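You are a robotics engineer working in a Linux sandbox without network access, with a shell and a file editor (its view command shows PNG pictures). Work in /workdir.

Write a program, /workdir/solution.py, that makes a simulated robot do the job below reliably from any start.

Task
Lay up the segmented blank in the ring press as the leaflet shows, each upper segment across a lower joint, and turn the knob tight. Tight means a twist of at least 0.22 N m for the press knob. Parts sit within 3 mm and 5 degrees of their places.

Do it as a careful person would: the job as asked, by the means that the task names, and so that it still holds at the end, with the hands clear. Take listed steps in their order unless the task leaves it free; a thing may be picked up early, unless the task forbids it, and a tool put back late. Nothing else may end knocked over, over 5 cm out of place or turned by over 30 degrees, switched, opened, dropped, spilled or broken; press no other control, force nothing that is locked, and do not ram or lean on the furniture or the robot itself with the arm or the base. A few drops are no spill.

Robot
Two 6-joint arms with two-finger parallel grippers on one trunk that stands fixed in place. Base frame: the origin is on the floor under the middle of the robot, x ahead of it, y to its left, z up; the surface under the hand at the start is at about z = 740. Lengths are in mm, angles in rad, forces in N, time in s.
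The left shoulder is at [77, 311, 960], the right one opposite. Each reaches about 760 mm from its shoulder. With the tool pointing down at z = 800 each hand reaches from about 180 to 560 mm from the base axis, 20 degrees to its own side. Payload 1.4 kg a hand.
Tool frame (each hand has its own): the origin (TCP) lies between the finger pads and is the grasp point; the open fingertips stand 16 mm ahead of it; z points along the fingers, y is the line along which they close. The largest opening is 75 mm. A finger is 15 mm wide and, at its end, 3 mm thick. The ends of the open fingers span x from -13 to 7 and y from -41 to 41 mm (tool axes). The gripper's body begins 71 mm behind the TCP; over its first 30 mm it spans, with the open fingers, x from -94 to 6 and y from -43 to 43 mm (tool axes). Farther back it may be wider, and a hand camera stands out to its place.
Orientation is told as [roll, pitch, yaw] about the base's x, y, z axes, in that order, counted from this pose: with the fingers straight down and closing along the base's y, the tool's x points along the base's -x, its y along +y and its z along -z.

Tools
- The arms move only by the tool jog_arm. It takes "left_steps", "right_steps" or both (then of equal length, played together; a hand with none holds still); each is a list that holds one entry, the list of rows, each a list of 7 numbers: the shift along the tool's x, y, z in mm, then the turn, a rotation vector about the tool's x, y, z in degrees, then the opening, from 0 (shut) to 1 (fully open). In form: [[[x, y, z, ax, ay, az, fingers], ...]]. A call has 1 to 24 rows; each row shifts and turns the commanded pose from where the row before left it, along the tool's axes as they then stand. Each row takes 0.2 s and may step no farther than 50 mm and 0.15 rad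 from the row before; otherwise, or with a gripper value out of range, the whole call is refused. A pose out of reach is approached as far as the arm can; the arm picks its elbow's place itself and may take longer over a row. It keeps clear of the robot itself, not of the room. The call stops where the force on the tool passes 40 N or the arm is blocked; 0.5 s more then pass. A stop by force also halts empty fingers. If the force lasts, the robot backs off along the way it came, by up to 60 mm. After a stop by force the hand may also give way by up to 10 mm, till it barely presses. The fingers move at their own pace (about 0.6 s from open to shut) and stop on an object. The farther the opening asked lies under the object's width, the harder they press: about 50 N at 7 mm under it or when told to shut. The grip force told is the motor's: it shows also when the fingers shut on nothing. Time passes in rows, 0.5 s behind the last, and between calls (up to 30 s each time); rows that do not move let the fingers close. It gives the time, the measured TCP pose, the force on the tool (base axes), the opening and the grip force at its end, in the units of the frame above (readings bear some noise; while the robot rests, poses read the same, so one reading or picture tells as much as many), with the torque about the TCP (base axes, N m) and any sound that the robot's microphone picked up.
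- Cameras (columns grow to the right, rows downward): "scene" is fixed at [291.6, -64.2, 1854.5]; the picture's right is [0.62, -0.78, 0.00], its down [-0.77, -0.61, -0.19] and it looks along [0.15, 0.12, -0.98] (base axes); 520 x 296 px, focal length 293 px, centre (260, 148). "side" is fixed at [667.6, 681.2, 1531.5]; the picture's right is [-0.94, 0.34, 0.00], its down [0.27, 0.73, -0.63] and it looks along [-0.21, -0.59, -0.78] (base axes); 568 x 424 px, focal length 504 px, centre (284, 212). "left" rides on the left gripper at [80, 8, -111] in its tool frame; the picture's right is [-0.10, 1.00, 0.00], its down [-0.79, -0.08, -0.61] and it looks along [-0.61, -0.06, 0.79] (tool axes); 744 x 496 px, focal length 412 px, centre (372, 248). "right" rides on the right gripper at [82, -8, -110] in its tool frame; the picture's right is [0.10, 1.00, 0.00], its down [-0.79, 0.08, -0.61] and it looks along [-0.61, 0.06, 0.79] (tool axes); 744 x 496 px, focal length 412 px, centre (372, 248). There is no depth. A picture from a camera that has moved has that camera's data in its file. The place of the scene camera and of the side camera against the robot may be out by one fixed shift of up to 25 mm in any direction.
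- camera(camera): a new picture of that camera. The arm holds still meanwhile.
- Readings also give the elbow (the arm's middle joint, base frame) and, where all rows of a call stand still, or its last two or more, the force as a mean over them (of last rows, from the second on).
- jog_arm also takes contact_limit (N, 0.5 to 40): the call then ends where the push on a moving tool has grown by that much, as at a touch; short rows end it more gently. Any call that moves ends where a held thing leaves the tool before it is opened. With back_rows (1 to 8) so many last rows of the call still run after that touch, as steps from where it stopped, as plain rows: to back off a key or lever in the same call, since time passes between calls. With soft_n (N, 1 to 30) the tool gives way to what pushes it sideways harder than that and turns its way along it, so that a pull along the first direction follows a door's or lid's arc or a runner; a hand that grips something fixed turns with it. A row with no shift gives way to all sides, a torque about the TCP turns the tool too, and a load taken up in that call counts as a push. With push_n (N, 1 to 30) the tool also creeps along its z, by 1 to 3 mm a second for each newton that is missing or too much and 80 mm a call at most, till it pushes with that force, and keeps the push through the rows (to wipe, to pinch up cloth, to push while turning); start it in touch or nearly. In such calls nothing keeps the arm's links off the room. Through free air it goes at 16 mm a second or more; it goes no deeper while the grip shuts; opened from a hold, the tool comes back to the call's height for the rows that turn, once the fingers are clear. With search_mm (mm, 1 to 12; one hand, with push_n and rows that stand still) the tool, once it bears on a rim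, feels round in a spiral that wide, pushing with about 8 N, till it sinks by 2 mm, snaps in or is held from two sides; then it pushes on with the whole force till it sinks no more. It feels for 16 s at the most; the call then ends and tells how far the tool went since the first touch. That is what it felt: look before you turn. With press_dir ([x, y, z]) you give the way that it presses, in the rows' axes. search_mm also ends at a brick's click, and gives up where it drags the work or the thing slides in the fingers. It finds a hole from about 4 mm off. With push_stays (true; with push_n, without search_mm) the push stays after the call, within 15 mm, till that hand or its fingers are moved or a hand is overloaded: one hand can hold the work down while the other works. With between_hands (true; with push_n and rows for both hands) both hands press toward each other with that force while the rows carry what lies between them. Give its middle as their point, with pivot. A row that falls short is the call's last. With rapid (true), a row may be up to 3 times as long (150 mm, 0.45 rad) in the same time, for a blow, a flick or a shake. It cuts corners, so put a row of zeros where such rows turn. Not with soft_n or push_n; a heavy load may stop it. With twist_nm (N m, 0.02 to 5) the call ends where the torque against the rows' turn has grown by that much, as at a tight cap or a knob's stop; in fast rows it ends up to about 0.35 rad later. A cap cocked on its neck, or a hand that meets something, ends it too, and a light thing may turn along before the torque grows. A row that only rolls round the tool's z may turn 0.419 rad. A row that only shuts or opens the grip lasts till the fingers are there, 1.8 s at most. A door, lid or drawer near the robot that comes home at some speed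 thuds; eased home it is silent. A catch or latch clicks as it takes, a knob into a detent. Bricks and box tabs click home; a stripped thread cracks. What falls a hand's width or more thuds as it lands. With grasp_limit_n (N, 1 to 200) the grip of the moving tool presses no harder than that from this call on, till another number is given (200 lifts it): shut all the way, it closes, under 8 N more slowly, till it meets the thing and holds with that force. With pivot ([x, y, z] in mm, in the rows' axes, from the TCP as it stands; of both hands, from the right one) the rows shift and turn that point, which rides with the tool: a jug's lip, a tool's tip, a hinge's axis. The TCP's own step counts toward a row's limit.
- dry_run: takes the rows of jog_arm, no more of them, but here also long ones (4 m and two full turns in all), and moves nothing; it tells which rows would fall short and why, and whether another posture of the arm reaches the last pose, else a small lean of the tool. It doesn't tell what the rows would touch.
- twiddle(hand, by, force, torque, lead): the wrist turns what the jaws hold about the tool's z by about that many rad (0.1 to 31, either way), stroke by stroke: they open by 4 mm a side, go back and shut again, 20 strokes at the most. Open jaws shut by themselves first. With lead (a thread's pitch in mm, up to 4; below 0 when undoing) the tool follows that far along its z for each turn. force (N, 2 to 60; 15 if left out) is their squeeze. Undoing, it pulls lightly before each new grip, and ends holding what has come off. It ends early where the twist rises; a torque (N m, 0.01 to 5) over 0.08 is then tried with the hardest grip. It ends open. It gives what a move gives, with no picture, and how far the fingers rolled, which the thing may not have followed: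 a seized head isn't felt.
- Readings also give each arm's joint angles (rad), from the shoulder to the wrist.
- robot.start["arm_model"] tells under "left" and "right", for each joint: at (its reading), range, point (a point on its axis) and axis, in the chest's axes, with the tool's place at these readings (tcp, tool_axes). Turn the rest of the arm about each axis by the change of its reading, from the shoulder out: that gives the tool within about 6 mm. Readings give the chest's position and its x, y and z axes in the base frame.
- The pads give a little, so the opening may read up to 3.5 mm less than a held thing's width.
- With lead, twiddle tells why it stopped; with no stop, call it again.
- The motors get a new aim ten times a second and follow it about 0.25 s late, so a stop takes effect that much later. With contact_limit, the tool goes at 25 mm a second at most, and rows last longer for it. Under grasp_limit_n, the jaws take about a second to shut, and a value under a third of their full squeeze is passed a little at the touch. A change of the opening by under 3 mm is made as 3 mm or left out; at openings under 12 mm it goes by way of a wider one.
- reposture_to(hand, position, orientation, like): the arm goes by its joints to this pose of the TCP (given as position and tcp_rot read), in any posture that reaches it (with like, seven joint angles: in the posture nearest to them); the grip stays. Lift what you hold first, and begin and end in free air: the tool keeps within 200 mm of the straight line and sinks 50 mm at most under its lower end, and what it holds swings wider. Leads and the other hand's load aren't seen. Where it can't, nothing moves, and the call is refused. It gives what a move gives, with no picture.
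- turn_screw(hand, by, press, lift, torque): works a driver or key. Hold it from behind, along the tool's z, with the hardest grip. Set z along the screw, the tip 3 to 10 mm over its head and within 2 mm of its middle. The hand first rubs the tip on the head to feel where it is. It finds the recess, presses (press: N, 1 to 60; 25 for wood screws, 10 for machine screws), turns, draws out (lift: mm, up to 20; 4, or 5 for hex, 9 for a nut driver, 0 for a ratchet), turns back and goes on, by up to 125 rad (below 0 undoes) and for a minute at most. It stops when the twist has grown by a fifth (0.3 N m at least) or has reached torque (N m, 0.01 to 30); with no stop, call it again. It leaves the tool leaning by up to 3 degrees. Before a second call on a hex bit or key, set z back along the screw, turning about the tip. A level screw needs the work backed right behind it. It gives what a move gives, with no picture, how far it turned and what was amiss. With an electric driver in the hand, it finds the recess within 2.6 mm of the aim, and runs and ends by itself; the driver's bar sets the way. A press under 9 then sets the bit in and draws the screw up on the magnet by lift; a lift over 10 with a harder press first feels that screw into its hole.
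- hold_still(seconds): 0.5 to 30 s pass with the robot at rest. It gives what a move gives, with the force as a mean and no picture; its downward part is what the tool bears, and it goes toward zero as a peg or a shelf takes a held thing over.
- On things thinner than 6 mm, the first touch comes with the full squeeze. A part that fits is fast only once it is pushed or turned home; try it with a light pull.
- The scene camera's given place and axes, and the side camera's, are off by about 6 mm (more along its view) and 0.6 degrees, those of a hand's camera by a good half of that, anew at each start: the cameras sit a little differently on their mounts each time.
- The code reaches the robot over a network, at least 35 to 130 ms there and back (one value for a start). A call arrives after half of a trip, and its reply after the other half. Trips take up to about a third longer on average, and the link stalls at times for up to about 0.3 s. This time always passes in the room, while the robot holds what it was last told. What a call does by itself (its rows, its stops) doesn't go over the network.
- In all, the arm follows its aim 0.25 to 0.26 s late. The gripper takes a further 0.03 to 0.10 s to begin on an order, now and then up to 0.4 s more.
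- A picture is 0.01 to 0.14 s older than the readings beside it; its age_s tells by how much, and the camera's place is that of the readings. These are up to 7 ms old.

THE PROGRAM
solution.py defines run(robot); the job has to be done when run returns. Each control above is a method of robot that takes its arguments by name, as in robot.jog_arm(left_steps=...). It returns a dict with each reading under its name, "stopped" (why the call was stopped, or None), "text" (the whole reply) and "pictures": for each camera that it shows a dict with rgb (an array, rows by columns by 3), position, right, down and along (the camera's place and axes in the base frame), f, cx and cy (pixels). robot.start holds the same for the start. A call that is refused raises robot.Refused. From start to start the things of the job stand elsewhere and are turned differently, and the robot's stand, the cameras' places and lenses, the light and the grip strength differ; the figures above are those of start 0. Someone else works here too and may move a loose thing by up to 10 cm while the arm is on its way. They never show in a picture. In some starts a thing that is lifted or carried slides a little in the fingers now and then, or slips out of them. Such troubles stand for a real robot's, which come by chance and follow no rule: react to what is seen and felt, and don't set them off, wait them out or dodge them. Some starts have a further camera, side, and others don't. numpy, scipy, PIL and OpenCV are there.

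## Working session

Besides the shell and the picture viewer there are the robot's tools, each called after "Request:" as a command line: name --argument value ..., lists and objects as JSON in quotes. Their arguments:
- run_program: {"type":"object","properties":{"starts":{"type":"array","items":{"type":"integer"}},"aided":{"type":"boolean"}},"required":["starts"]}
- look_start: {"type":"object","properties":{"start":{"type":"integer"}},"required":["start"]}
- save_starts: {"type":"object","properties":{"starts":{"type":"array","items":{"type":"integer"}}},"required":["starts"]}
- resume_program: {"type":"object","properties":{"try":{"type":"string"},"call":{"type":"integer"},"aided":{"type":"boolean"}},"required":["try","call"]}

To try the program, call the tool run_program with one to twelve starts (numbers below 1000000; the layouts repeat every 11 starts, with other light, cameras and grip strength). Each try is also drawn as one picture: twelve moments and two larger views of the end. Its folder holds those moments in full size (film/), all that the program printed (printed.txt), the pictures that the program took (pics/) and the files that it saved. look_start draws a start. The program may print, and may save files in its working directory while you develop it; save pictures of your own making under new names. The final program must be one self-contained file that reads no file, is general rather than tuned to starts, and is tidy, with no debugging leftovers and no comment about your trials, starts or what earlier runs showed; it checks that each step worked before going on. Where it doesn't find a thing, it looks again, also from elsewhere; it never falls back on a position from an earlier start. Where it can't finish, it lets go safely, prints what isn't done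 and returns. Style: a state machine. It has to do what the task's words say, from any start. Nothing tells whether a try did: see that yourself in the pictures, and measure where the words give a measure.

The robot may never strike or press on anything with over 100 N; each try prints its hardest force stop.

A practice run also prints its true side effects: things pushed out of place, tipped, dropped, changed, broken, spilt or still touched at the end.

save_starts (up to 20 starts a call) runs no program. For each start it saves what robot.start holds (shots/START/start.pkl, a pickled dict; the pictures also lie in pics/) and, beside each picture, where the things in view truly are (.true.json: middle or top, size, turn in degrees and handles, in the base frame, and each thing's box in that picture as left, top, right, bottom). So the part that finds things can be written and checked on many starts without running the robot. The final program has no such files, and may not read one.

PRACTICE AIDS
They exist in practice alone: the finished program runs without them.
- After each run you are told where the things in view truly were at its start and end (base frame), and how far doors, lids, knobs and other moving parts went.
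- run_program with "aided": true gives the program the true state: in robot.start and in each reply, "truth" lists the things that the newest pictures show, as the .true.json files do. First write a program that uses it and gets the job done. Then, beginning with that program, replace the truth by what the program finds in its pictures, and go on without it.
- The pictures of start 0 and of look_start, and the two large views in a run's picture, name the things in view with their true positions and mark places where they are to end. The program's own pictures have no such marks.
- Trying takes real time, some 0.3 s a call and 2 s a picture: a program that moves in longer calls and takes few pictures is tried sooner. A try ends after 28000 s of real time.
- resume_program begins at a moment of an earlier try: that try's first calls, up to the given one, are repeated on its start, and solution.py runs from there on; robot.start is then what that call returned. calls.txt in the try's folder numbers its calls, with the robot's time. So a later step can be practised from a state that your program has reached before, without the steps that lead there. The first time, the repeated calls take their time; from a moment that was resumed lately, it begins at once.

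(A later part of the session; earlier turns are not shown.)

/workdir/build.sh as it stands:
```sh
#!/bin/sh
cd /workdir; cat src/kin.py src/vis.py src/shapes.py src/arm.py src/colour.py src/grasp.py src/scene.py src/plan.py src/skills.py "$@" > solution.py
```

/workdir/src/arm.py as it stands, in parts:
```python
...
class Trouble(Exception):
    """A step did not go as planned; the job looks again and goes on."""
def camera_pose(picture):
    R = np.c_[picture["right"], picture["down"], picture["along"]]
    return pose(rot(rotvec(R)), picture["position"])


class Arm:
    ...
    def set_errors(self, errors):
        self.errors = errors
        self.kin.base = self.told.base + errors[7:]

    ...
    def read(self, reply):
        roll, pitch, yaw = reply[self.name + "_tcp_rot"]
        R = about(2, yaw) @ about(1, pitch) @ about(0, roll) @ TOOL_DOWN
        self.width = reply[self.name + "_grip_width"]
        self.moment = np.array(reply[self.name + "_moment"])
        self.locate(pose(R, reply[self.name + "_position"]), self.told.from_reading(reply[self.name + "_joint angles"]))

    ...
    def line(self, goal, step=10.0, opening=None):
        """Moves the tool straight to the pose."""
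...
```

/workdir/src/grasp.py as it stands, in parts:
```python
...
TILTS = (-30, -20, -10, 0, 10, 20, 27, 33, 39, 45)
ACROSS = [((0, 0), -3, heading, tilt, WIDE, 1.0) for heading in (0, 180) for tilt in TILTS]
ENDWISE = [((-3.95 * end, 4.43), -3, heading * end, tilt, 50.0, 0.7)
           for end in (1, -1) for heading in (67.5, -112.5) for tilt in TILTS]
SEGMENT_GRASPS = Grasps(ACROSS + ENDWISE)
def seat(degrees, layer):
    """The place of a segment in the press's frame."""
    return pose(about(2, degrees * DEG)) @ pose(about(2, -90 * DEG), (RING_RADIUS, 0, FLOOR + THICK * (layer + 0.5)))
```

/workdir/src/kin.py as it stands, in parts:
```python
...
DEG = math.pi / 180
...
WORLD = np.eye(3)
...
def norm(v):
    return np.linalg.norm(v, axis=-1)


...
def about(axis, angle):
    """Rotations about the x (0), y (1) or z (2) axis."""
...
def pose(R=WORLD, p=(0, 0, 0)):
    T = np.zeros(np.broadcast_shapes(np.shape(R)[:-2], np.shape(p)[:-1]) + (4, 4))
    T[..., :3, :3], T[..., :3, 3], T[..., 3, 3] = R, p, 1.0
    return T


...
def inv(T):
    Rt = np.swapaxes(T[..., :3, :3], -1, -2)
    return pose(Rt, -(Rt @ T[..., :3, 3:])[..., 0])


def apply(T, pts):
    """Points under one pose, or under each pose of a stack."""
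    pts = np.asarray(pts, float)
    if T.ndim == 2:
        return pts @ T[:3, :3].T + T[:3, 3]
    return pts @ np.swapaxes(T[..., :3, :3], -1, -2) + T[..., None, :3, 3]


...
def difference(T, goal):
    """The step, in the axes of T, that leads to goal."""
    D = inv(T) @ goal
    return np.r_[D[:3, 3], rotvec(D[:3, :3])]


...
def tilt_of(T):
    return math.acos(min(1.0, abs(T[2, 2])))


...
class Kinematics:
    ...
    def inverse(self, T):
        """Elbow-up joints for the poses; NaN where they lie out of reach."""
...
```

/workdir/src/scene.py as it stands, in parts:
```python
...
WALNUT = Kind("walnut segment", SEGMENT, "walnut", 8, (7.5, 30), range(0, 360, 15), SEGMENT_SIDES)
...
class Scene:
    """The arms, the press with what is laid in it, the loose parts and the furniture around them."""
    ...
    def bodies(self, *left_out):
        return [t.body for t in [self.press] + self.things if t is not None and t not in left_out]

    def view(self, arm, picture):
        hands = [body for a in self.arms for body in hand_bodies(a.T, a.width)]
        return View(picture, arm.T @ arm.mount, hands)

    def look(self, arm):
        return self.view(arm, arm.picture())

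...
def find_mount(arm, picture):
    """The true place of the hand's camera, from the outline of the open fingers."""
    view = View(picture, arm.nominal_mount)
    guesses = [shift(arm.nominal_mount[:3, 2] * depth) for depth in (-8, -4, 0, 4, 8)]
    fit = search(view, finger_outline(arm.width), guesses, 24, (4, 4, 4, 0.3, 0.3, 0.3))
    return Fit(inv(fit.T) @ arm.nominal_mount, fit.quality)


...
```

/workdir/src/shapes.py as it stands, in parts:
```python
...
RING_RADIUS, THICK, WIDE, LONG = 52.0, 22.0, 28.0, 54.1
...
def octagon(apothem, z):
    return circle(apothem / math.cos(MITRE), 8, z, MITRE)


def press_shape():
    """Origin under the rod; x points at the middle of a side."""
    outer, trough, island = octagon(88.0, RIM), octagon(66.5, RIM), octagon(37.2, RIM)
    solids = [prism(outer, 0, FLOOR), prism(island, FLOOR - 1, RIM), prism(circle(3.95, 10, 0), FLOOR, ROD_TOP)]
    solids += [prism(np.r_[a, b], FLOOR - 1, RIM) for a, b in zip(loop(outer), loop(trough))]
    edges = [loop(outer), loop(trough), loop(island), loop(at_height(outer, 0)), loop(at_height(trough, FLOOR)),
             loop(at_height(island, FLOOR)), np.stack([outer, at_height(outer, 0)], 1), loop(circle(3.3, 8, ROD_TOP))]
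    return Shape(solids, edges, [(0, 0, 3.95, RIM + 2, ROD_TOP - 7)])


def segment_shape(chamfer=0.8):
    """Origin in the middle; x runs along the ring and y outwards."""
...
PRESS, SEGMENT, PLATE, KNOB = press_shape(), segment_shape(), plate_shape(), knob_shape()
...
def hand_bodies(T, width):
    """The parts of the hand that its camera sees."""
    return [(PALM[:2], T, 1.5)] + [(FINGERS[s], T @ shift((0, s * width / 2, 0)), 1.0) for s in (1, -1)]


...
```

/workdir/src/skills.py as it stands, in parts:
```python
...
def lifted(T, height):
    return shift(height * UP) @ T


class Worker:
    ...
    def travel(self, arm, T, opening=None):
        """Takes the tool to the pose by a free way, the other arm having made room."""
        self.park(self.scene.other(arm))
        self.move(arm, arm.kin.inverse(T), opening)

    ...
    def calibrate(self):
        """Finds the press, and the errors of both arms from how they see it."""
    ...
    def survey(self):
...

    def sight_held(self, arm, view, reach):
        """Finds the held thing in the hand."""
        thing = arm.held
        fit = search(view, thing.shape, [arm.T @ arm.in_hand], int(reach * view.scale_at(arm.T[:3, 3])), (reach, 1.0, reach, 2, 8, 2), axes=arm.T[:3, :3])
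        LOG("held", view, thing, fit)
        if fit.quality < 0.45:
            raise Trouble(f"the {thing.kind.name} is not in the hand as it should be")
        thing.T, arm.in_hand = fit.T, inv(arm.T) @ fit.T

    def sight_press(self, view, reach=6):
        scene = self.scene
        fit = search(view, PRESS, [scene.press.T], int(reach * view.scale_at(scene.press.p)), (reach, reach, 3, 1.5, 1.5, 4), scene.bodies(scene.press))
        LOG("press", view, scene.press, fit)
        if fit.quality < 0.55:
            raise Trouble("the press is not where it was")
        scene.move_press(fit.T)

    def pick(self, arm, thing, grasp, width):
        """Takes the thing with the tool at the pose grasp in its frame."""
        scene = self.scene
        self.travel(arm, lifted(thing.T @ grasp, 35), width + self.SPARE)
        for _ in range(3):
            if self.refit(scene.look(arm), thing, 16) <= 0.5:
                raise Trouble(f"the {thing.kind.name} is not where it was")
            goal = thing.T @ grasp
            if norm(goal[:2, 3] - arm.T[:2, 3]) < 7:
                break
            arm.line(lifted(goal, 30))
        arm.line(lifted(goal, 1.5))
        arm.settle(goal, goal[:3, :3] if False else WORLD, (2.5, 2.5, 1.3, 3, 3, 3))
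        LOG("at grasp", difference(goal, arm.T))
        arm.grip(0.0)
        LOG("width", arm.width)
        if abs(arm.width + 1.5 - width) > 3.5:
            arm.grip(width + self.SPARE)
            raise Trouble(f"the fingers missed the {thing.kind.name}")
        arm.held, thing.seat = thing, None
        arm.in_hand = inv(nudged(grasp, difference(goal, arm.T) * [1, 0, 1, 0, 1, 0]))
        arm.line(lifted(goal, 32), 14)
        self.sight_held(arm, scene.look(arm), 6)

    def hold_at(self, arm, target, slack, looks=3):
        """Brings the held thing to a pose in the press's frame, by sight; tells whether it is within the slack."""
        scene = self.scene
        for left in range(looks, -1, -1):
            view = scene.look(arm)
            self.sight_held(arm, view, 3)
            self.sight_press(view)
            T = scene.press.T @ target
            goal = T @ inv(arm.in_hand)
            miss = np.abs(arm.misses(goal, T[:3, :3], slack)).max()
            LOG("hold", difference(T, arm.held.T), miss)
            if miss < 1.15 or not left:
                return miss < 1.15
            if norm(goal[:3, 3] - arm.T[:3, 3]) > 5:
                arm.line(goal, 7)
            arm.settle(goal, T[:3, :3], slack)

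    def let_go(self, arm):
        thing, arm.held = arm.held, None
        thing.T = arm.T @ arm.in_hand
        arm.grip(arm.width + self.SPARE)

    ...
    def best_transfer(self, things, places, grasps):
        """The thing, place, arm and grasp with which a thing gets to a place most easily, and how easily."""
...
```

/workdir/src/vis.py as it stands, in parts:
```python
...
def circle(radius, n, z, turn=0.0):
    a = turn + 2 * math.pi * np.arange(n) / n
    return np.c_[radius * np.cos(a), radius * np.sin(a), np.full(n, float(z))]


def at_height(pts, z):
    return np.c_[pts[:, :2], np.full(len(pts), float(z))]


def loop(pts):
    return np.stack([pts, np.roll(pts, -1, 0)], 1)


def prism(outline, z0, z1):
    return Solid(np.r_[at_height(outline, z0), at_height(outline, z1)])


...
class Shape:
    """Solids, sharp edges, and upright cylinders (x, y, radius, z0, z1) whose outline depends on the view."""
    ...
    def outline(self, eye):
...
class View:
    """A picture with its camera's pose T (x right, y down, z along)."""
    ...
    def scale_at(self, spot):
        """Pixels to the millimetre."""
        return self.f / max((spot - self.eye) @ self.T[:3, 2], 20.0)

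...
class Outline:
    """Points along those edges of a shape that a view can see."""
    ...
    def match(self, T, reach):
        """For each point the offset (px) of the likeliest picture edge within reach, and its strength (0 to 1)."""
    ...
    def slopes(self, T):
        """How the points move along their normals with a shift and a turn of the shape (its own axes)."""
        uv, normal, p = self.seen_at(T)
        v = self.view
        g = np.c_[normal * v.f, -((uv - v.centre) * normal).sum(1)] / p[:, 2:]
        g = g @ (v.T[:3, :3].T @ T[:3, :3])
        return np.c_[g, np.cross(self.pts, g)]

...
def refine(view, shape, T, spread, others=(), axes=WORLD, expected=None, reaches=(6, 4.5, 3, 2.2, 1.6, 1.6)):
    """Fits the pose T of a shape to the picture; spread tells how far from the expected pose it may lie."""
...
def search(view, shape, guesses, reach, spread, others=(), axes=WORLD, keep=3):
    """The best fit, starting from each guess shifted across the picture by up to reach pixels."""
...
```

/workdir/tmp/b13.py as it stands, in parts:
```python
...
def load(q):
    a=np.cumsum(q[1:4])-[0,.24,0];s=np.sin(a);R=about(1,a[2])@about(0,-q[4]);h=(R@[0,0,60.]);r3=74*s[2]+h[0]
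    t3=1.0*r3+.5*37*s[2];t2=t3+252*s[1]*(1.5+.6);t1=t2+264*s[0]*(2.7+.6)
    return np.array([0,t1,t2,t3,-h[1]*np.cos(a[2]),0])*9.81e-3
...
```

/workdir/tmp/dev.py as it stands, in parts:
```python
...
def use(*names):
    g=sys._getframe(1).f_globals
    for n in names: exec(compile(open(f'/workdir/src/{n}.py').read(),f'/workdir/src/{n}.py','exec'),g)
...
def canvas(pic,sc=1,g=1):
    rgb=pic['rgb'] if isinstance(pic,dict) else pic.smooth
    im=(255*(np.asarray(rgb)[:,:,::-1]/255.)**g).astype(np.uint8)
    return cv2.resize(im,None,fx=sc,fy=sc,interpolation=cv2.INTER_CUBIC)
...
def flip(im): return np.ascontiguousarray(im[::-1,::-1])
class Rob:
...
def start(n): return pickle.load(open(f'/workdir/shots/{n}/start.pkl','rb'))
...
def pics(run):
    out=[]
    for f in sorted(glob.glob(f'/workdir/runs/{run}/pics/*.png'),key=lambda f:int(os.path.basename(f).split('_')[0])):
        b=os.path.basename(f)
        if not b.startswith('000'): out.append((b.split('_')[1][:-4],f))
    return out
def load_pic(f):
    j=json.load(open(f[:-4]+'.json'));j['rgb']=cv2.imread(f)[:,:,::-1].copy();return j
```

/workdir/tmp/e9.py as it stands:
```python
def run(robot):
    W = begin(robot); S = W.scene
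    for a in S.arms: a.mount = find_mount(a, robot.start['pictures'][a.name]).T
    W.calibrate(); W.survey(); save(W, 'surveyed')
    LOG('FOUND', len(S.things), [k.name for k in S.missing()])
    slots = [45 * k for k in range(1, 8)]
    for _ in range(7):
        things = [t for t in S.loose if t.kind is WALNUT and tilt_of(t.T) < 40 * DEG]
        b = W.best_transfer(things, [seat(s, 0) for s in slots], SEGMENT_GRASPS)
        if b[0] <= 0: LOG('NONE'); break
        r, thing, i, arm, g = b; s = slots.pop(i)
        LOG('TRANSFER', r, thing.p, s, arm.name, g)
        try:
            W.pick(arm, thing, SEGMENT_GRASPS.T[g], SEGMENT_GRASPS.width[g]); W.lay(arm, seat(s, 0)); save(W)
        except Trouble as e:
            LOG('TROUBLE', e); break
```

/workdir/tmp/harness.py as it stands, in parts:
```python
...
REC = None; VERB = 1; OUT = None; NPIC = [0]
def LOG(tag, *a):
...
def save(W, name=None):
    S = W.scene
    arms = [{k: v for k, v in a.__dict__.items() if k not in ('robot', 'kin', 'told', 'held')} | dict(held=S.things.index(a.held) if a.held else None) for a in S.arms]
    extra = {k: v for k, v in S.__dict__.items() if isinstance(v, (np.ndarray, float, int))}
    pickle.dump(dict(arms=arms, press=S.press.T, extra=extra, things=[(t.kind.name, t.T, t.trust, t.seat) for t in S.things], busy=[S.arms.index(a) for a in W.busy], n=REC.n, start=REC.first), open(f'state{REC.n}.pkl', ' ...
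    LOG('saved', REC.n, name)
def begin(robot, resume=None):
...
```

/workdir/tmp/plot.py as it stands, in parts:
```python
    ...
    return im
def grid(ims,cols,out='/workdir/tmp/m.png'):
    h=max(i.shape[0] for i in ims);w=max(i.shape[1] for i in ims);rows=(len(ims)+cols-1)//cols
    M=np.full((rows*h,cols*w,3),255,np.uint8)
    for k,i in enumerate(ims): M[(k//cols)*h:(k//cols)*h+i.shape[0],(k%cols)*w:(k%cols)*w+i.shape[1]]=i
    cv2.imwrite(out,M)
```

Request:
run_program --starts '[0,5]'

```text
start 0: the program ran to its end; ended at 270 s after 153 calls; force stops 0; side effects: blank segment2 is still touched; picture: runs/013_start0/film.png
truly, at the start (base frame, mm): ring press middle [570.0, 0.0, 796.0], turned -90.0 degrees; walnut segment middle [418.0, -29.0, 760.0], turned -120.0 degrees; walnut segment middle [384.0, 94.0, 754.0], turned 68.0 degrees; walnut segment middle [387.0, 320.0, 755.0], turned -19.0 degrees; walnut segment middle [430.0, 248.0, 760.0], turned 124.0 degrees; walnut segment middle [525.0, -155.0, 760.0], turned -90.0 degrees; walnut segment middle [403.0, -148.0, 756.0], turned -67.0 degrees; walnut segment middle [361.0, -276.0, 751.0], turned -70.0 degrees; walnut segment middle [298.0, -349.0, 751.0], turned 155.0 degrees; maple segment middle [716.0, 44.0, 760.0], turned -98.0 degrees; maple segment middle [695.0, 149.0, 760.0], turned -34.0 degrees; maple segment middle [525.0, 395.0, 760.0], turned -92.0 degrees; maple segment middle [631.0, 367.0, 760.0], turned 140.0 degrees; padauk segment middle [569.0, 141.0, 760.0], turned -138.0 degrees; padauk segment middle [706.0, -80.0, 760.0], turned 172.0 degrees; padauk segment middle [525.0, -240.0, 760.0], turned -90.0 degrees
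truly, at the end (base frame, mm): ring press middle [570.0, 0.0, 796.0], turned -90.0 degrees; walnut segment middle [571.0, 53.0, 775.0], turned 1.0 degrees; walnut segment middle [384.0, 94.0, 754.0], turned 68.0 degrees; walnut segment middle [392.0, 319.0, 791.0], turned -19.0 degrees; walnut segment middle [519.0, 0.0, 772.0], turned 90.0 degrees; walnut segment middle [571.0, -52.0, 774.0], turned -180.0 degrees; walnut segment middle [609.0, -39.0, 775.0], turned -135.0 degrees; walnut segment middle [609.0, 37.0, 775.0], turned -45.0 degrees; walnut segment middle [298.0, -349.0, 751.0], turned 155.0 degrees; maple segment middle [716.0, 44.0, 760.0], turned -98.0 degrees; maple segment middle [695.0, 149.0, 760.0], turned -34.0 degrees; maple segment middle [525.0, 395.0, 760.0], turned -92.0 degrees; maple segment middle [631.0, 367.0, 760.0], turned 140.0 degrees; padauk segment middle [569.0, 141.0, 760.0], turned -137.0 degrees; padauk segment middle [706.0, -80.0, 760.0], turned 172.0 degrees; padauk segment middle [525.0, -240.0, 760.0], turned -90.0 degrees
[47 98s] FOUND 17 ['maple segment']
[47 98s] TRANSFER 1.01 [ 353.8 -280.5  750.7] 45 left 9
[65 126s] RESULT [ 0.8  2.   3.  14.8 -0.   0.6]
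[66 129s] TRANSFER 1.01 [428.8 245.6 760.2] 180 left 17
[82 151s] RESULT [ 1.2 -0.6  0.3  0.1 -0.2 -0.4]
[83 154s] TRANSFER 1.01 [415.6 -30.9 760.1] 90 left 7
[105 184s] RESULT [-0.4  0.8  4.1 13.9 -1.   0.2]
[106 187s] TRANSFER 1.01 [ 518.8 -158.9  759.8] 270 right 17
[127 222s] RESULT [-0.2 -0.3  1.9  1.6  2.8 -0.6]
[128 224s] TRANSFER 0.73 [ 399.9 -148.6  756.7] 315 right 18
[144 249s] RESULT [ 0.6  2.7  3.1 15.4 -0.1 -0.3]
[145 251s] TRANSFER 0.57 [386.  317.2 755.4] 135 left 8
[153 270s] TROUBLE the left arm does not reach that far

start 5: the program ran to its end; ended at 210 s after 124 calls; force stops 0; side effects: blank segment6 is still touched; picture: runs/013_start5/film.png
truly, at the start (base frame, mm): ring press middle [570.0, -50.0, 796.0], turned -90.0 degrees; walnut segment middle [510.0, 86.0, 760.0], turned -76.0 degrees; walnut segment middle [300.0, -7.0, 751.0], turned 5.0 degrees; walnut segment middle [482.0, 358.0, 758.0], turned -122.0 degrees; walnut segment middle [312.0, 232.0, 751.0], turned -9.0 degrees; walnut segment middle [360.0, -97.0, 751.0], turned -65.0 degrees; walnut segment middle [284.0, -115.0, 751.0], turned -78.0 degrees; walnut segment middle [445.0, -434.0, 760.0], turned 11.0 degrees; walnut segment middle [302.0, -426.0, 751.0], turned 102.0 degrees; maple segment middle [660.0, -195.0, 760.0], turned -157.0 degrees; maple segment middle [627.0, 168.0, 760.0], turned 9.0 degrees; maple segment middle [536.0, 207.0, 760.0], turned -122.0 degrees; maple segment middle [544.0, 285.0, 760.0], turned -151.0 degrees; padauk segment middle [693.0, 24.0, 760.0], turned -100.0 degrees; padauk segment middle [707.0, -121.0, 760.0], turned -180.0 degrees; padauk segment middle [531.0, -301.0, 760.0], turned 21.0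 degrees
truly, at the end (base frame, mm): ring press middle [570.0, -50.0, 796.0], turned -90.0 degrees; walnut segment middle [510.0, 86.0, 760.0], turned -76.0 degrees; walnut segment middle [300.0, -7.0, 751.0], turned 5.0 degrees; walnut segment middle [518.0, -50.0, 772.0], turned 90.0 degrees; walnut segment middle [312.0, 232.0, 751.0], turned -9.0 degrees; walnut segment middle [571.0, 2.0, 772.0], turned 0.0 degrees; walnut segment middle [607.0, -15.0, 772.0], turned -45.0 degrees; walnut segment middle [534.0, -14.0, 775.0], turned 45.0 degrees; walnut segment middle [302.0, -426.0, 751.0], turned 102.0 degrees; maple segment middle [660.0, -195.0, 760.0], turned -157.0 degrees; maple segment middle [627.0, 168.0, 760.0], turned 9.0 degrees; maple segment middle [536.0, 207.0, 760.0], turned -122.0 degrees; maple segment middle [544.0, 285.0, 760.0], turned -151.0 degrees; padauk segment middle [693.0, 24.0, 760.0], turned -100.0 degrees; padauk segment middle [707.0, -121.0, 760.0], turned -180.0 degrees; padauk segment middle [531.0, -301.0, 760.0], turned 21.0 degrees
[47 90s] FOUND 18 []
[47 90s] TRANSFER 1.01 [ 279.9 -116.9  750.8] 45 left 9
[72 124s] RESULT [-2.5  0.2  0.4  0.3 -0.   0.8]
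[73 127s] TRANSFER 1.01 [354.7 -98.5 750.6] 90 left 8
[91 151s] RESULT [ 0.1  0.3 -0.3 -0.   0.5 -0.1]
[92 154s] TRANSFER 1.01 [476.8 359.6 757.6] 180 left 19
[107 179s] RESULT [ 3.1 -0.5  0.2 -0.1  0.2  0.2]
[108 182s] TRANSFER 1.01 [ 441.4 -433.5  760.2] 135 right 7
[124 210s] TROUBLE the walnut segment is not in the hand as it should be
```

```bash
cd /workdir
sed -n '4,200p' runs/013_start0/log.txt | grep -v '] press\|] held' | cut -c1-110; tail -n 12 runs/013_start5/log.txt
```

```text
[49 104s] refit q0.81 s1.00 d[ 3.3  2.6  2.9 -1.1  0.2  0.1]
[51 108s] at grasp [ 1.5 -0.1 -0.2  0.1 -0.   0.2]
[52 109s] width 27.00
[56 116s] hold [-2.2  0.  -5.3 -0.1  0.8  0.1] 0.57
[58 119s] hold [ 1.   2.5  4.3  0.2 -0.1  0.2] 2.40
[61 122s] hold [ 0.1 -0.3  1.  -0.3 -0.4  0.1] 0.55
[63 125s] hold [ 0.3  3.8  5.4  6.2 -1.1  0.9] 6.17
[65 126s] laid q0.72 s0.98 d[ 0.4 -2.1 -2.2  8.6  0.9 -0.4]
[65 126s] RESULT [ 0.8  2.   3.  14.8 -0.   0.6]
[66 129s] saved 66 None
[66 129s] TRANSFER 1.01 [428.8 245.6 760.2] 180 left 17
[68 132s] refit q0.82 s1.00 d[-0.1 -0.6 -1.9  0.3 -0.2  0.3]
[69 134s] at grasp [-1.1  0.  -0.2 -0.1 -0.3  0.2]
[70 136s] width 27.00
[74 142s] hold [ 1.9 -1.5  1.9 -0.1 -0.4  0.1] 0.21
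[76 145s] hold [ 0.5 -2.8  2.2 -0.3  0.2  0.6] 1.75
[78 146s] hold [-0.7 -0.5  1.  -0.1  0.8 -0.8] 0.71
[80 150s] hold [ 0.1 -0.9  1.1  5.6  0.3  0.6] 5.58
[82 151s] laid q0.80 s0.79 d[ 1.1  0.2 -0.8 -5.5 -0.5 -1. ]
[82 151s] RESULT [ 1.2 -0.6  0.3  0.1 -0.2 -0.4]
[83 154s] saved 83 None
[83 154s] TRANSFER 1.01 [415.6 -30.9 760.1] 90 left 7
[85 156s] refit q0.83 s1.00 d[ 3.8  3.5 -0.9 -0.3 -0.4  0.1]
[89 162s] at grasp [ 0.1  0.2 -0.3 -0.5  1.8  0.1]
[90 164s] width 27.30
[95 173s] hold [ 0.1 -4.8 -3.6 -0.8  0.3 -1.4] 0.50
[97 176s] hold [ 0.   0.3  5.  -0.2 -0.4  0.3] 2.77
[101 180s] hold [ 0.7 -0.2  1.   0.  -0.5  0.1] 0.83
[103 182s] hold [ 1.5  1.7  4.7  6.4 -0.2  0.3] 6.35
[105 184s] laid q0.68 s1.00 d[-2.  -1.  -0.6  7.6 -0.8 -0.1]
[105 184s] RESULT [-0.4  0.8  4.1 13.9 -1.   0.2]
[106 187s] saved 106 None
[106 187s] TRANSFER 1.01 [ 518.8 -158.9  759.8] 270 right 17
[110 198s] refit q0.85 s1.00 d[-0.4  4.8 -2.2 -0.5 -0.5 -0.3]
[114 205s] at grasp [-1.2  0.3  0.5  0.4 -0.  -0.1]
[115 206s] width 27.00
[119 213s] hold [ 2.4  2.4 -1.  -0.1 -0.6  0.4] 0.27
[121 216s] hold [ 2.7  2.4 -1.3  0.1 -0.6 -0.1] 3.70
[123 218s] hold [ 0.7 -0.  -0.3 -0.5 -0.1  0.1] 0.91
[125 220s] hold [-3.7 -0.8  4.4  5.2  0.6 -0.3] 5.16
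[127 222s] laid q0.62 s0.96 d[ 3.6  0.2 -2.6 -3.6  2.2 -0.4]
[127 222s] RESULT [-0.2 -0.3  1.9  1.6  2.8 -0.6]
[128 224s] saved 128 None
[128 224s] TRANSFER 0.73 [ 399.9 -148.6  756.7] 315 right 18
[130 230s] refit q0.83 s1.00 d[ 3.   0.2 -3.7 -0.5 -0.1 -0.2]
[131 233s] at grasp [ 0.8  0.3  0.3 -0.2  0.3 -0. ]
[132 234s] width 27.00
[136 240s] hold [ 2.9  0.9  1.2 -0.1 -0.5 -0. ] 0.31
[138 243s] hold [ 2.   0.9 -0.2 -0.1 -0.3  0.1] 2.81
[140 244s] hold [-0.3 -0.1  0.4 -0.4  0.3  0.4] 0.37
[142 247s] hold [-1.5  4.5  4.1  5.6  1.3 -0.1] 5.62
[144 249s] laid q0.71 s0.58 d[ 2.2 -2.  -0.9  9.7 -1.4 -0. ]
[144 249s] RESULT [ 0.6  2.7  3.1 15.4 -0.1 -0.3]
[145 251s] saved 145 None
[145 251s] TRANSFER 0.57 [386.  317.2 755.4] 135 left 8
[148 260s] refit q0.82 s1.00 d[-1.6  0.1 -2.3 -0.2  0.2 -0.1]
[150 266s] at grasp [ 1.6 -0.3 -0.5 -0.3  0.4  0.1]
[151 267s] width 27.00
[153 270s] TROUBLE the left arm does not reach that far
[116 197s] held q0.77 s0.81 d[ 0.2  2.8 27.9  0.7  0.1  0.7]
[118 202s] held q0.76 s0.82 d[168.4 396.5  22.6   6.1   1.9  33. ]
[118 202s] press q0.78 s0.30 d[ 1.1  0.9 -0.8  0.4  0.1 -0.2]
[118 202s] hold [-1.9  1.8 -0.  -0.2  0.5  0.2] 0.20
[120 205s] held q0.63 s0.82 d[  3.3  -4.5 -22.4  -0.1  -1.    0. ]
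[120 205s] press q0.83 s0.35 d[-0.4  0.3 -0.4  0.1  0.1  0.2]
[120 205s] hold [ 1.5  0.3  6.1 -0.5 -0.6 -0. ] 3.37
[122 207s] held q0.63 s0.82 d[-1.3  1.2 -4.   0.4  0.4  0.1]
[122 207s] press q0.82 s0.35 d[ 0.2  0.1  0.4  0.  -0.   0.1]
[122 207s] hold [ 0.1  1.5  1.8 -0.  -0.1  0.1] 1.00
[124 210s] held q0.41 s0.83 d[-2.1 -8.2 -7.2 -2.6  0.2 -1.2]
[124 210s] TROUBLE the walnut segment is not in the hand as it should be
```

```bash
cd /workdir && cat > tmp/sv.py <<'E'
import sys,cv2;sys.path.insert(0,'/workdir/tmp')
from plot import grid
# sv.py run:call ... [crop=x0,y0,x1,y1] [sc=..]
crop=(258,150,858,600);sc=1;cols=2;ims=[]
for a in sys.argv[1:]:
    if a.startswith('crop='): crop=tuple(map(int,a[5:].split(',')))
    elif a.startswith('sc='): sc=float(a[3:])
    elif a.startswith('cols='): cols=int(a[5:])
    else:
        r,ks=a.split(':')
        for k in ks.split(','):
            im=cv2.imread(f'/workdir/runs/{r}/v{int(k):04d}.jpg')[crop[1]:crop[3],crop[0]:crop[2]]
            im=(255*(im/255.)**.75).astype('uint8');im=cv2.resize(im,None,fx=sc,fy=sc,interpolation=cv2.INTER_AREA);cv2.putText(im,f'{r[-6:]}:{k}',(4,16),0,.5,(0,255,255));ims.append(im)
grid(ims,cols)
E
python tmp/sv.py 013_start0:127 013_start5:107,72,124; grep -A12 '\[103 ' runs/013_start5/log.txt | head -12 | cut -c1-100
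```

```text
[103 174s] held q0.70 s0.88 d[ -1.5  -4.  -20.8  -0.8   1.2   0.2]
[103 174s] press q0.74 s0.42 d[-0.1  0.6  0.2  0.3 -0.  -0.2]
[103 174s] hold [ 0.1  0.6  2.1  0.1  0.4 -0.1] 1.15
[105 178s] held q0.65 s0.88 d[ -0.1  -7.2 -10.1  -2.1  -0.5  -0.1]
[105 178s] press q0.76 s0.33 d[-0.5 -0.6 -0.1  0.   0.  -0.1]
[105 178s] hold [ 0.5 -1.   0.9  5.  -0.1 -0.1] 5.01
[107 179s] press q0.76 s0.31 d[-0.2 -0.3  0.1 -0.  -0.  -0.1]
[107 179s] laid q0.71 s0.78 d[ 2.6  0.5 -0.7 -5.1  0.3  0.3]
[107 179s] RESULT [ 3.1 -0.5  0.2 -0.1  0.2  0.2]
[108 182s] saved 108 None
[108 182s] TRANSFER 1.01 [ 441.4 -433.5  760.2] 135 right 7
[111 190s] refit q0.74 s1.00 d[-0.3 -1.7 -2.3 -0.  -0.4 -0.1]
```

View /workdir/tmp/m.png

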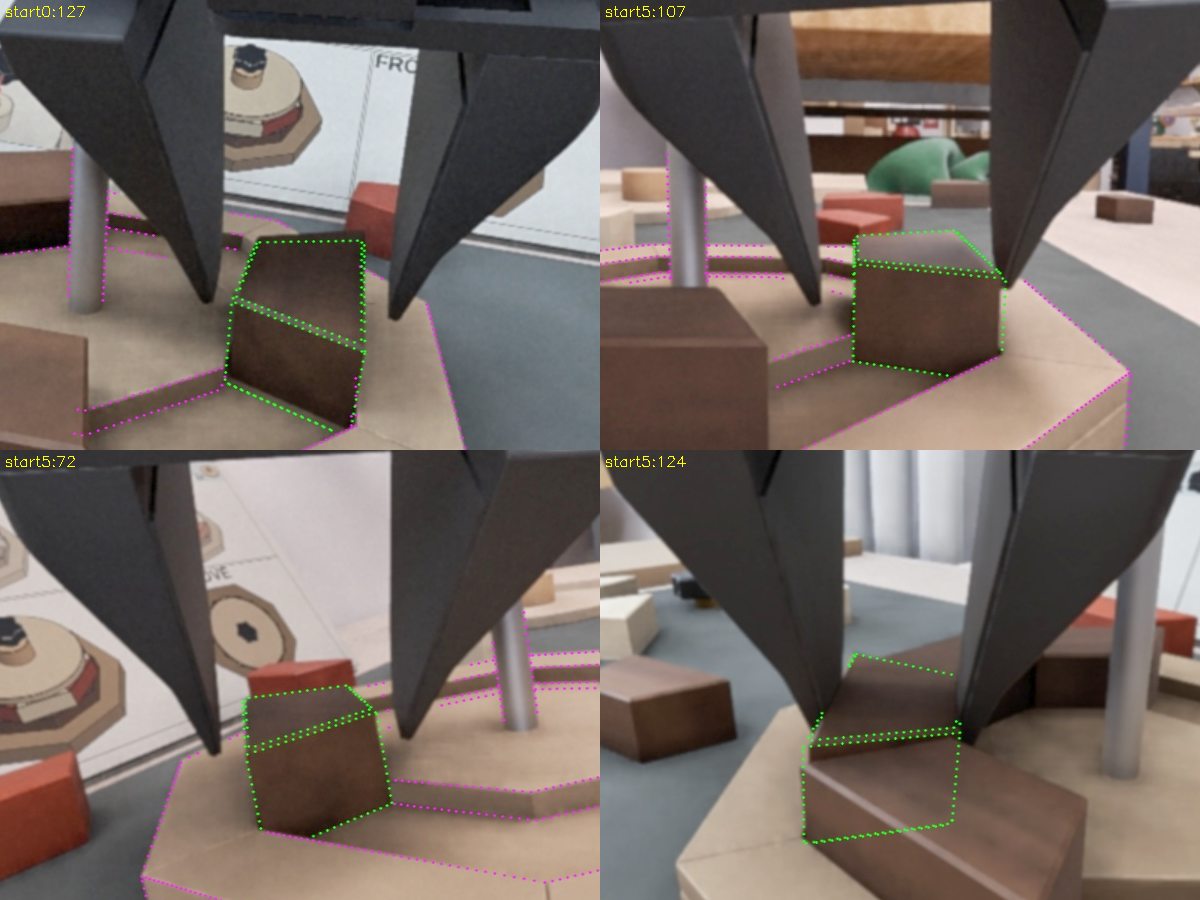

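```bash
cd /workdir && ls runs/013_start0/pics | head -8; ls runs/013_start0/pics | wc -l; python - <<'E'
import sys;sys.path.insert(0,'/workdir/tmp')
from dev import *
def callpics(run):
    c=[int(l.split()[0]) for l in open(f'/workdir/runs/{run}/calls.txt') if 'camera' in l];return dict(zip(c,pics(run)))
P=callpics('013_start0');ims=[]
for k in (68,72,110,117):
    if k not in P: print(k,sorted(P));continue
    im=flip(canvas(load_pic(P[k][1]),4,.55));ims.append(im[700:1300,1150:1750])
grid(ims,2)
E
cat >> tmp/dev.py <<'E'
def callpics(run):
    c=[int(l.split()[0]) for l in open(f'/workdir/runs/{run}/calls.txt') if 'camera' in l];return dict(zip(c,pics(run)))
E
python -c "
import json;print(json.load(open('/workdir/shots/0/pics/000_side.true.json'))['things'][:2])"
```

```text
000_left.json
000_left.png
000_right.json
000_right.png
000_scene.json
000_scene.png
000_side.json
000_side.png
124
[{'name': 'ring press', 'centre': [570.0, 0.0, 796.0], 'size': [176.0, 176.0, 94.0], 'yaw': -90.0, 'tilt': 0, 'foot_top_z': [749.0, 843.0], 'box': [166, 156, 261, 234]}, {'name': 'walnut segment', 'centre': [418.0, -29.0, 760.0], 'size': [54.0, 28.0, 22.0], 'yaw': -120.0, 'tilt': 0, 'foot_top_z': [749.0, 771.0], 'box': [271, 151, 288, 176]}]
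```

View /workdir/tmp/m.png

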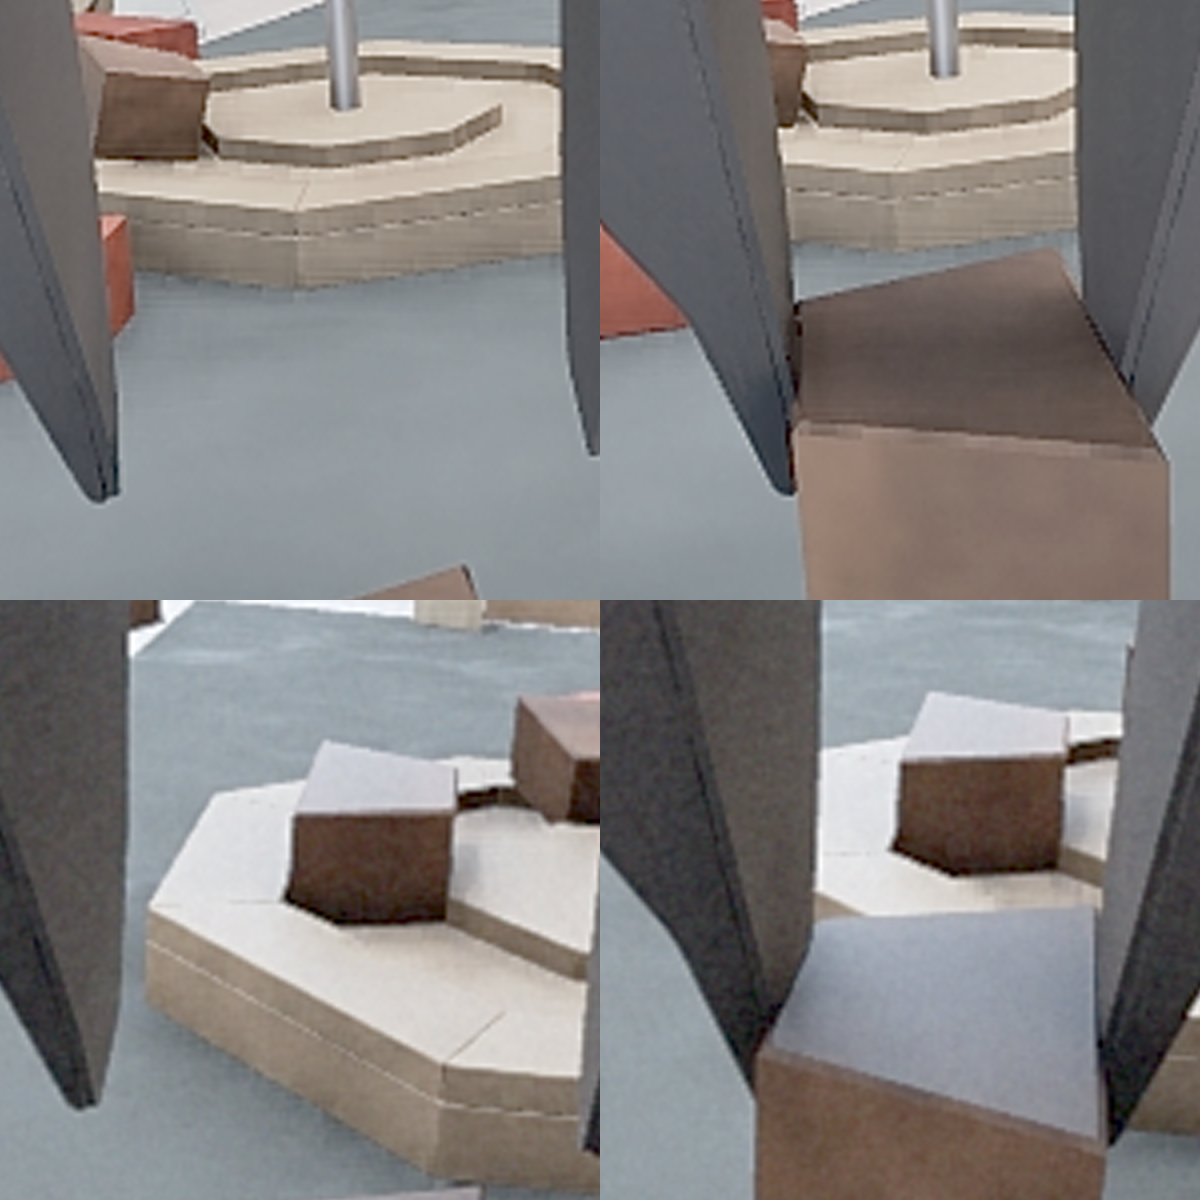

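```bash
cd /workdir && cat > tmp/q3.py <<'E'
import sys;sys.path.insert(0,'/workdir/tmp')
from dev import *
use('kin','vis','shapes','arm','colour','grasp','scene','plan','skills')
# press dims from calibration pictures of run 012 (empty press), near views
def pshape(A=88,B=66.5,C=37.2,fl=11.2,rim=16.8,isl=16.8,bot=0,top=94,rod=3.95):
    outer, trough, island = octagon(A, rim), octagon(B, rim), octagon(C, isl)
    solids = [prism(outer, bot, fl), prism(island, fl - 1, isl), prism(circle(3.95, 10, 0), fl, top)]
    solids += [prism(np.r_[a, b], fl - 1, rim) for a, b in zip(loop(outer), loop(trough))]
    edges = [loop(outer), loop(trough), loop(island), loop(at_height(outer, bot)), loop(at_height(trough, fl)),
             loop(at_height(island, fl)), np.stack([outer, at_height(outer, bot)], 1), loop(circle(3.3, 8, top))]
    return Shape(solids, edges, [(0, 0, rod, rim + 2, top - 7)])
data=[]
for n in (0,3,4,6,7,9):
    L=pickle.load(open(f'/workdir/runs/012_start{n}/log.pkl','rb'));off,P=pickle.load(open(f'/workdir/tmp/off{n}.pkl','rb'))
    S=Scene(Rob(start(n)));A={a.name:a for a in S.arms}
    for a,o,m in zip(S.arms,off,L['mount']): a.set_errors(o);a.mount=m
    for h,f in pics(f'012_start{n}')[:13]:
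        a=A[h];p=load_pic(f);a.joints=a.told.inverse(camera_pose(p)@inv(a.told_mount));v=S.view(a,p)
        if norm(v.eye-P[:3,3])<320:
            fit=search(v,PRESS,[P],12,(9,9,9,3,3,3))
            if fit.quality>.8: data.append((v,fit.T))
print(len(data))
for power in (.5,1.0,1.6):
  x=dict(A=88,B=66.5,C=37.2,fl=11.2,rim=16.8,isl=16.8,bot=0,top=94,rod=3.95);names=[k for k in x if k not in('A','rim')]
  for v,_ in data: v.shades=((v.smooth+8)/128)**power*125/power
  for it in range(3):
    sh=pshape(**x);H=np.zeros((len(names),)*2);g=np.zeros(len(names));rs=[]
    vs=[pshape(**{**x,k:x[k]+.05}) for k in names]
    for i,(v,T) in enumerate(data):
        T=refine(v,sh,T,(9,9,9,3,3,3),reaches=(2,1.6,1.6)).T;data[i]=(v,T);o=Outline(v,sh,T);off,st=o.match(T,1.6);J=o.slopes(T)
        eye=apply(inv(T),v.eye);E=sh.outline(eye);t=norm(o.pts-E[o.line,0])/norm(E[o.line,1]-E[o.line,0]);D=[]
        for s2 in vs:
            dE=(s2.outline(eye)-E)/.05;d=dE[o.line,0]*(1-t[:,None])+dE[o.line,1]*t[:,None];D.append((J[:,:3]*d).sum(1))
        D=np.array(D).T;w=st/(1+(off/.6)**2)**2;sw=np.sqrt(w)[:,None];Q,_=np.linalg.qr(J*sw);Dw=D*sw;Dw-=Q@(Q.T@Dw)
        H+=Dw.T@Dw;g+=Dw.T@(off*sw[:,0]);rs.append(np.sqrt((w*off**2).sum()/w.sum()))
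    dx=np.linalg.solve(H+1e-3*np.eye(len(names)),g)
    for k,d in zip(names,dx): x[k]+=d
  print(power,{k:round(float(v),2) for k,v in x.items()},np.mean(rs))
E
python tmp/q3.py
```

```text
45
0.5 {'A': 88.0, 'B': 66.52, 'C': 37.27, 'fl': 11.2, 'rim': 16.8, 'isl': 16.65, 'bot': -0.22, 'top': 93.61, 'rod': 3.93} 0.17500557994268287
1.0 {'A': 88.0, 'B': 66.58, 'C': 37.24, 'fl': 11.09, 'rim': 16.8, 'isl': 16.69, 'bot': -0.25, 'top': 93.59, 'rod': 3.96} 0.1622577066941965
1.6 {'A': 88.0, 'B': 66.66, 'C': 37.22, 'fl': 10.96, 'rim': 16.8, 'isl': 16.72, 'bot': -0.27, 'top': 93.55, 'rod': 3.98} 0.1532344809579751
```

```bash
cd /workdir && sed -i 's/^FLOOR, RIM, ROD_TOP = .*/FLOOR, RIM, ROD_TOP = 11.4, 17.0, 93.9/; s/octagon(66.5, RIM), octagon(37.2, RIM)/octagon(66.55, RIM), octagon(37.25, RIM)/' src/shapes.py && cat > tmp/q4.py <<'E'
import sys,re;sys.path.insert(0,'/workdir/tmp')
from dev import *
use('kin','vis','shapes','arm','colour','grasp','scene','plan','skills')
sets=[]
for run,n in (('013_start0',0),('013_start5',5)):
    D=pickle.load(open(f'/workdir/runs/{run}/state47.pkl','rb'));P=callpics(run);cur=None
    for l in open(f'/workdir/runs/{run}/log.txt'):
        k=int(l[1:].split()[0])
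        if 'TRANSFER' in l: g=int(l.split()[-1]);cur=[];sets.append((g,cur))
        if '] held' in l and len(cur)<3:
            h,f=P[k];m=D['arms'][h=='right']['mount'];cur.append(View(load_pic(f),m,hand_bodies(np.eye(4),27.3)))
class Convex(Shape):
    def __init__(s,mode,ch=.8):
        b=segment_shape(ch);s.__dict__.update(b.__dict__);s.mode=mode;so=s.solids[0]
        s.faces=np.abs((s.edges@so.normals.T-so.limits)).max(1)<1e-2
    def outline(s,eye):
        so=s.solids[0];front=so.normals@eye>so.limits;nf=(s.faces&front).sum(1);na=s.faces.sum(1)
        sil=(nf>0)&(nf<na);vert=np.abs(s.edges[:,0,2]-s.edges[:,1,2])>5
        return s.edges[sil|(vert&(nf>0))] if s.mode=='sil' else s.edges
for mode,power,ch in (('all',.5,.8),('all',1,.8),('sil',.5,.8),('sil',1,.8),('sil',1,.5),('sil',1,1.1)):
    sh=Convex(mode,ch);sd=[];mean=[];rs=[];qs=[]
    for g,vs in sets:
        if len(vs)<2: continue
        T0=inv(SEGMENT_GRASPS.T[g]);out=[]
        for v in vs:
            v.shades=np.sqrt(v.smooth+8)*22;T=search(v,SEGMENT,[T0],20,(6,1,6,2,8,2)).T
            v.shades=((v.smooth+8)/128)**power*125/power
            f=refine(v,sh,T,(6,2,6,2,8,2),reaches=(3,2.2,1.6,1.6,1.6,1.6));d=difference(T0,f.T);d[3:]/=DEG;out.append(d);qs.append(f.quality)
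            o=Outline(v,sh,f.T);off,st=o.match(f.T,1.6);w=st/(1+(off/.6)**2)**2;rs.append(np.sqrt((w*off**2).sum()/w.sum()))
        out=np.array(out);out[:,0]*=1 if g<10 else -1;sd.append(out.std(0,ddof=1));mean.append(out.mean(0))
    print(mode,power,ch,'sd',np.sqrt(np.mean(np.square(sd),0)),'mean',np.mean(mean,0),'res',np.mean(rs).round(3),np.mean(qs).round(2))
E
python tmp/q4.py
```

```text
all 0.5 0.8 sd [0.38 0.15 0.11 0.21 0.09 0.41] mean [ 0.57  0.03  0.37 -0.41 -0.16  0.12] res 0.228 0.75
all 1 0.8 sd [0.43 0.14 0.1  0.16 0.07 0.36] mean [ 0.42  0.03  0.43 -0.43 -0.17  0.14] res 0.214 0.69
sil 0.5 0.8 sd [0.44 0.12 0.17 0.25 0.22 0.35] mean [ 0.77 -0.    0.33 -0.45 -0.09  0.14] res 0.184 0.83
sil 1 0.8 sd [0.26 0.1  0.11 0.14 0.18 0.28] mean [ 0.64 -0.01  0.37 -0.47 -0.1   0.14] res 0.167 0.81
sil 1 0.5 sd [0.28 0.12 0.1  0.14 0.17 0.3 ] mean [ 0.75 -0.03  0.38 -0.47 -0.06  0.17] res 0.175 0.81
sil 1 1.1 sd [0.28 0.08 0.12 0.14 0.25 0.24] mean [ 0.57  0.    0.37 -0.45 -0.1   0.07] res 0.172 0.81
```

```bash
cd /workdir && python - <<'E'
s=open('src/skills.py').read()
i=s.index('    def sight_held');j=s.index('    def sight_press')
s=s[:i]+'''    def sight_held(self, arm, view, reach):
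        """Finds the held thing in the hand."""
        thing = arm.held
        thing.T = arm.T @ arm.in_hand
        fit = search(view, thing.shape, [thing.T], int(reach * view.scale_at(thing.p)), (reach, 1.0, reach, 2, 8, 2),
                     self.scene.bodies(thing), arm.T[:3, :3])
        LOG("held", view, thing, fit)
        if fit.quality < 0.45:
            raise Trouble(f"the {thing.kind.name} is not in the hand as it should be")
        thing.T, arm.in_hand = fit.T, inv(arm.T) @ fit.T

'''+s[j:]
s=s.replace('''            self.sight_held(arm, view, 3)
            self.sight_press(view)
            T = scene''','''            arm.held.T = arm.T @ arm.in_hand
            self.sight_press(view)
            T = scene''')
s=s.replace("goal[:3, :3] if False else WORLD","WORLD")
open('src/skills.py','w').write(s)
s=open('src/grasp.py').read()
s=s.replace("WIDE, 1.0)","WIDE, 1 - abs(tilt - 15) / 150)").replace("50.0, 0.7)","50.0, 0.7 - abs(tilt - 15) / 150)")
open('src/grasp.py','w').write(s)
E
cat > tmp/e10.py <<'E'
def near(place, x, out, up, tip=0, end=0): return place @ pose(about(0, tip * DEG) @ about(1, end * DEG), (x, out, up))
def tru(W, place):
    S = W.scene; T = REC.truth or []; T = T['things'] if isinstance(T, dict) else T
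    pr = [t for t in T if 'press' in t['name']]
    if pr: W.tp = pose(about(2, (pr[0]['yaw'] + 90) * DEG), (*pr[0]['centre'][:2], 749))
    c = [(apply(inv(W.tp @ place), t['centre']), t['tilt']) for t in T if 'segment' in t['name']] if hasattr(W, 'tp') else []
    return min(c, key=lambda c: norm(c[0])) if c else None
def check(W, arm, thing, place, tag):
    S = W.scene; view = S.look(arm); W.sight_press(view); P = S.press.T @ place; others = S.bodies(thing)
    flat = search(view, SEGMENT, [P], 5, (1.5, 1, .3, .3, .3, 1.5), others, P[:3, :3])
    fits = [refine(view, SEGMENT, near(P, *a), (3, 3, 3, 6, 6, 3), others) for a in ((0, 0, 0), (0, 2, 3, 14), (0, 4, 3, 14), (0, -2, 3, -14), (3, 0, 2.5, 0, -6), (-3, 0, 2.5, 0, 6), (0, 2, 5.6))]
    fit = max(fits, key=lambda f: f.quality); LOG('laid', view, thing, fit); thing.T = fit.T
    LOG(tag, 'flat %.2f x%.1f' % (flat.quality, difference(P, flat.T)[0]), 'free %.2f' % fit.quality, difference(P, fit.T), tru(W, place))
    return difference(P, fit.T)[2] < 1.2
def lay(W, arm, place, x, out, push):
    S = W.scene; thing = arm.held
    tool = lambda T: S.press.T @ T @ inv(arm.in_hand)
    if norm(arm.T[:3, 3] - tool(near(place, x, 4, 36))[:3, 3]) > 12: W.travel(arm, tool(near(place, x, 4, 36)))
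    v = S.look(arm); W.sight_held(arm, v, 3); W.sight_press(v)
    arm.line(tool(near(place, x, 4, 9)), 8)
    W.hold_at(arm, near(place, x, out, 7.3), (0.6, 1.2 if push else .6, 1.3, 2.5, 1.5, 1.3))
    LOG('REL', difference(S.press.T @ place, thing.T))
    grasp = inv(arm.in_hand); W.let_go(arm); thing.seat = place
    ok = check(W, arm, thing, place, ' DROP')
    if not ok:
        gap = (arm.width - WIDE) / 2; P0 = S.press.T
        d = difference(S.press.T @ place, thing.T); way = -1 if d[3] > -5 * DEG else 1
        arm.line(S.press.T @ near(place, 0, way * (gap + 3), 4) @ grasp, 5)
        arm.line(S.press.T @ near(place, 0, 0, 7) @ grasp, 5)
        ok = check(W, arm, thing, place, ' PUSH'); LOG('pressmoved', difference(P0, S.press.T))
    arm.line(lifted(arm.T, 28), 14)
    return ok
def run(robot):
    W = begin(robot); S = W.scene; G = SEGMENT_GRASPS; rng = np.random.default_rng(int(robot.start['left_position'][1]))
    for a in S.arms: a.mount = find_mount(a, robot.start['pictures'][a.name]).T
    W.calibrate(); W.survey(); save(W, 'surveyed')
    for s, reps in ((135, 8), (225, 1), (180, 8)):
        things = [t for t in S.loose if t.kind is WALNUT and tilt_of(t.T) < 40 * DEG]
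        r, thing, i, arm, g = W.best_transfer(things, [seat(s, 0)], G); LOG('TRANSFER', r, s, arm.name, g)
        for k in range(reps + 3):
            W.pick(arm, thing, G.T[g], G.width[g])
            push = k % 2 == 1 and k < reps - 1
            x, out = (rng.choice([-3, -2, 2, 3]) * (1 if s == 135 else .7), 3.5) if push else (0, 0.3)
            if lay(W, arm, seat(s, 0), x, out, push) and k >= reps - 1: break
        save(W)
E
./build.sh tmp/harness.py tmp/e10.py
```

```text
(no output)
```

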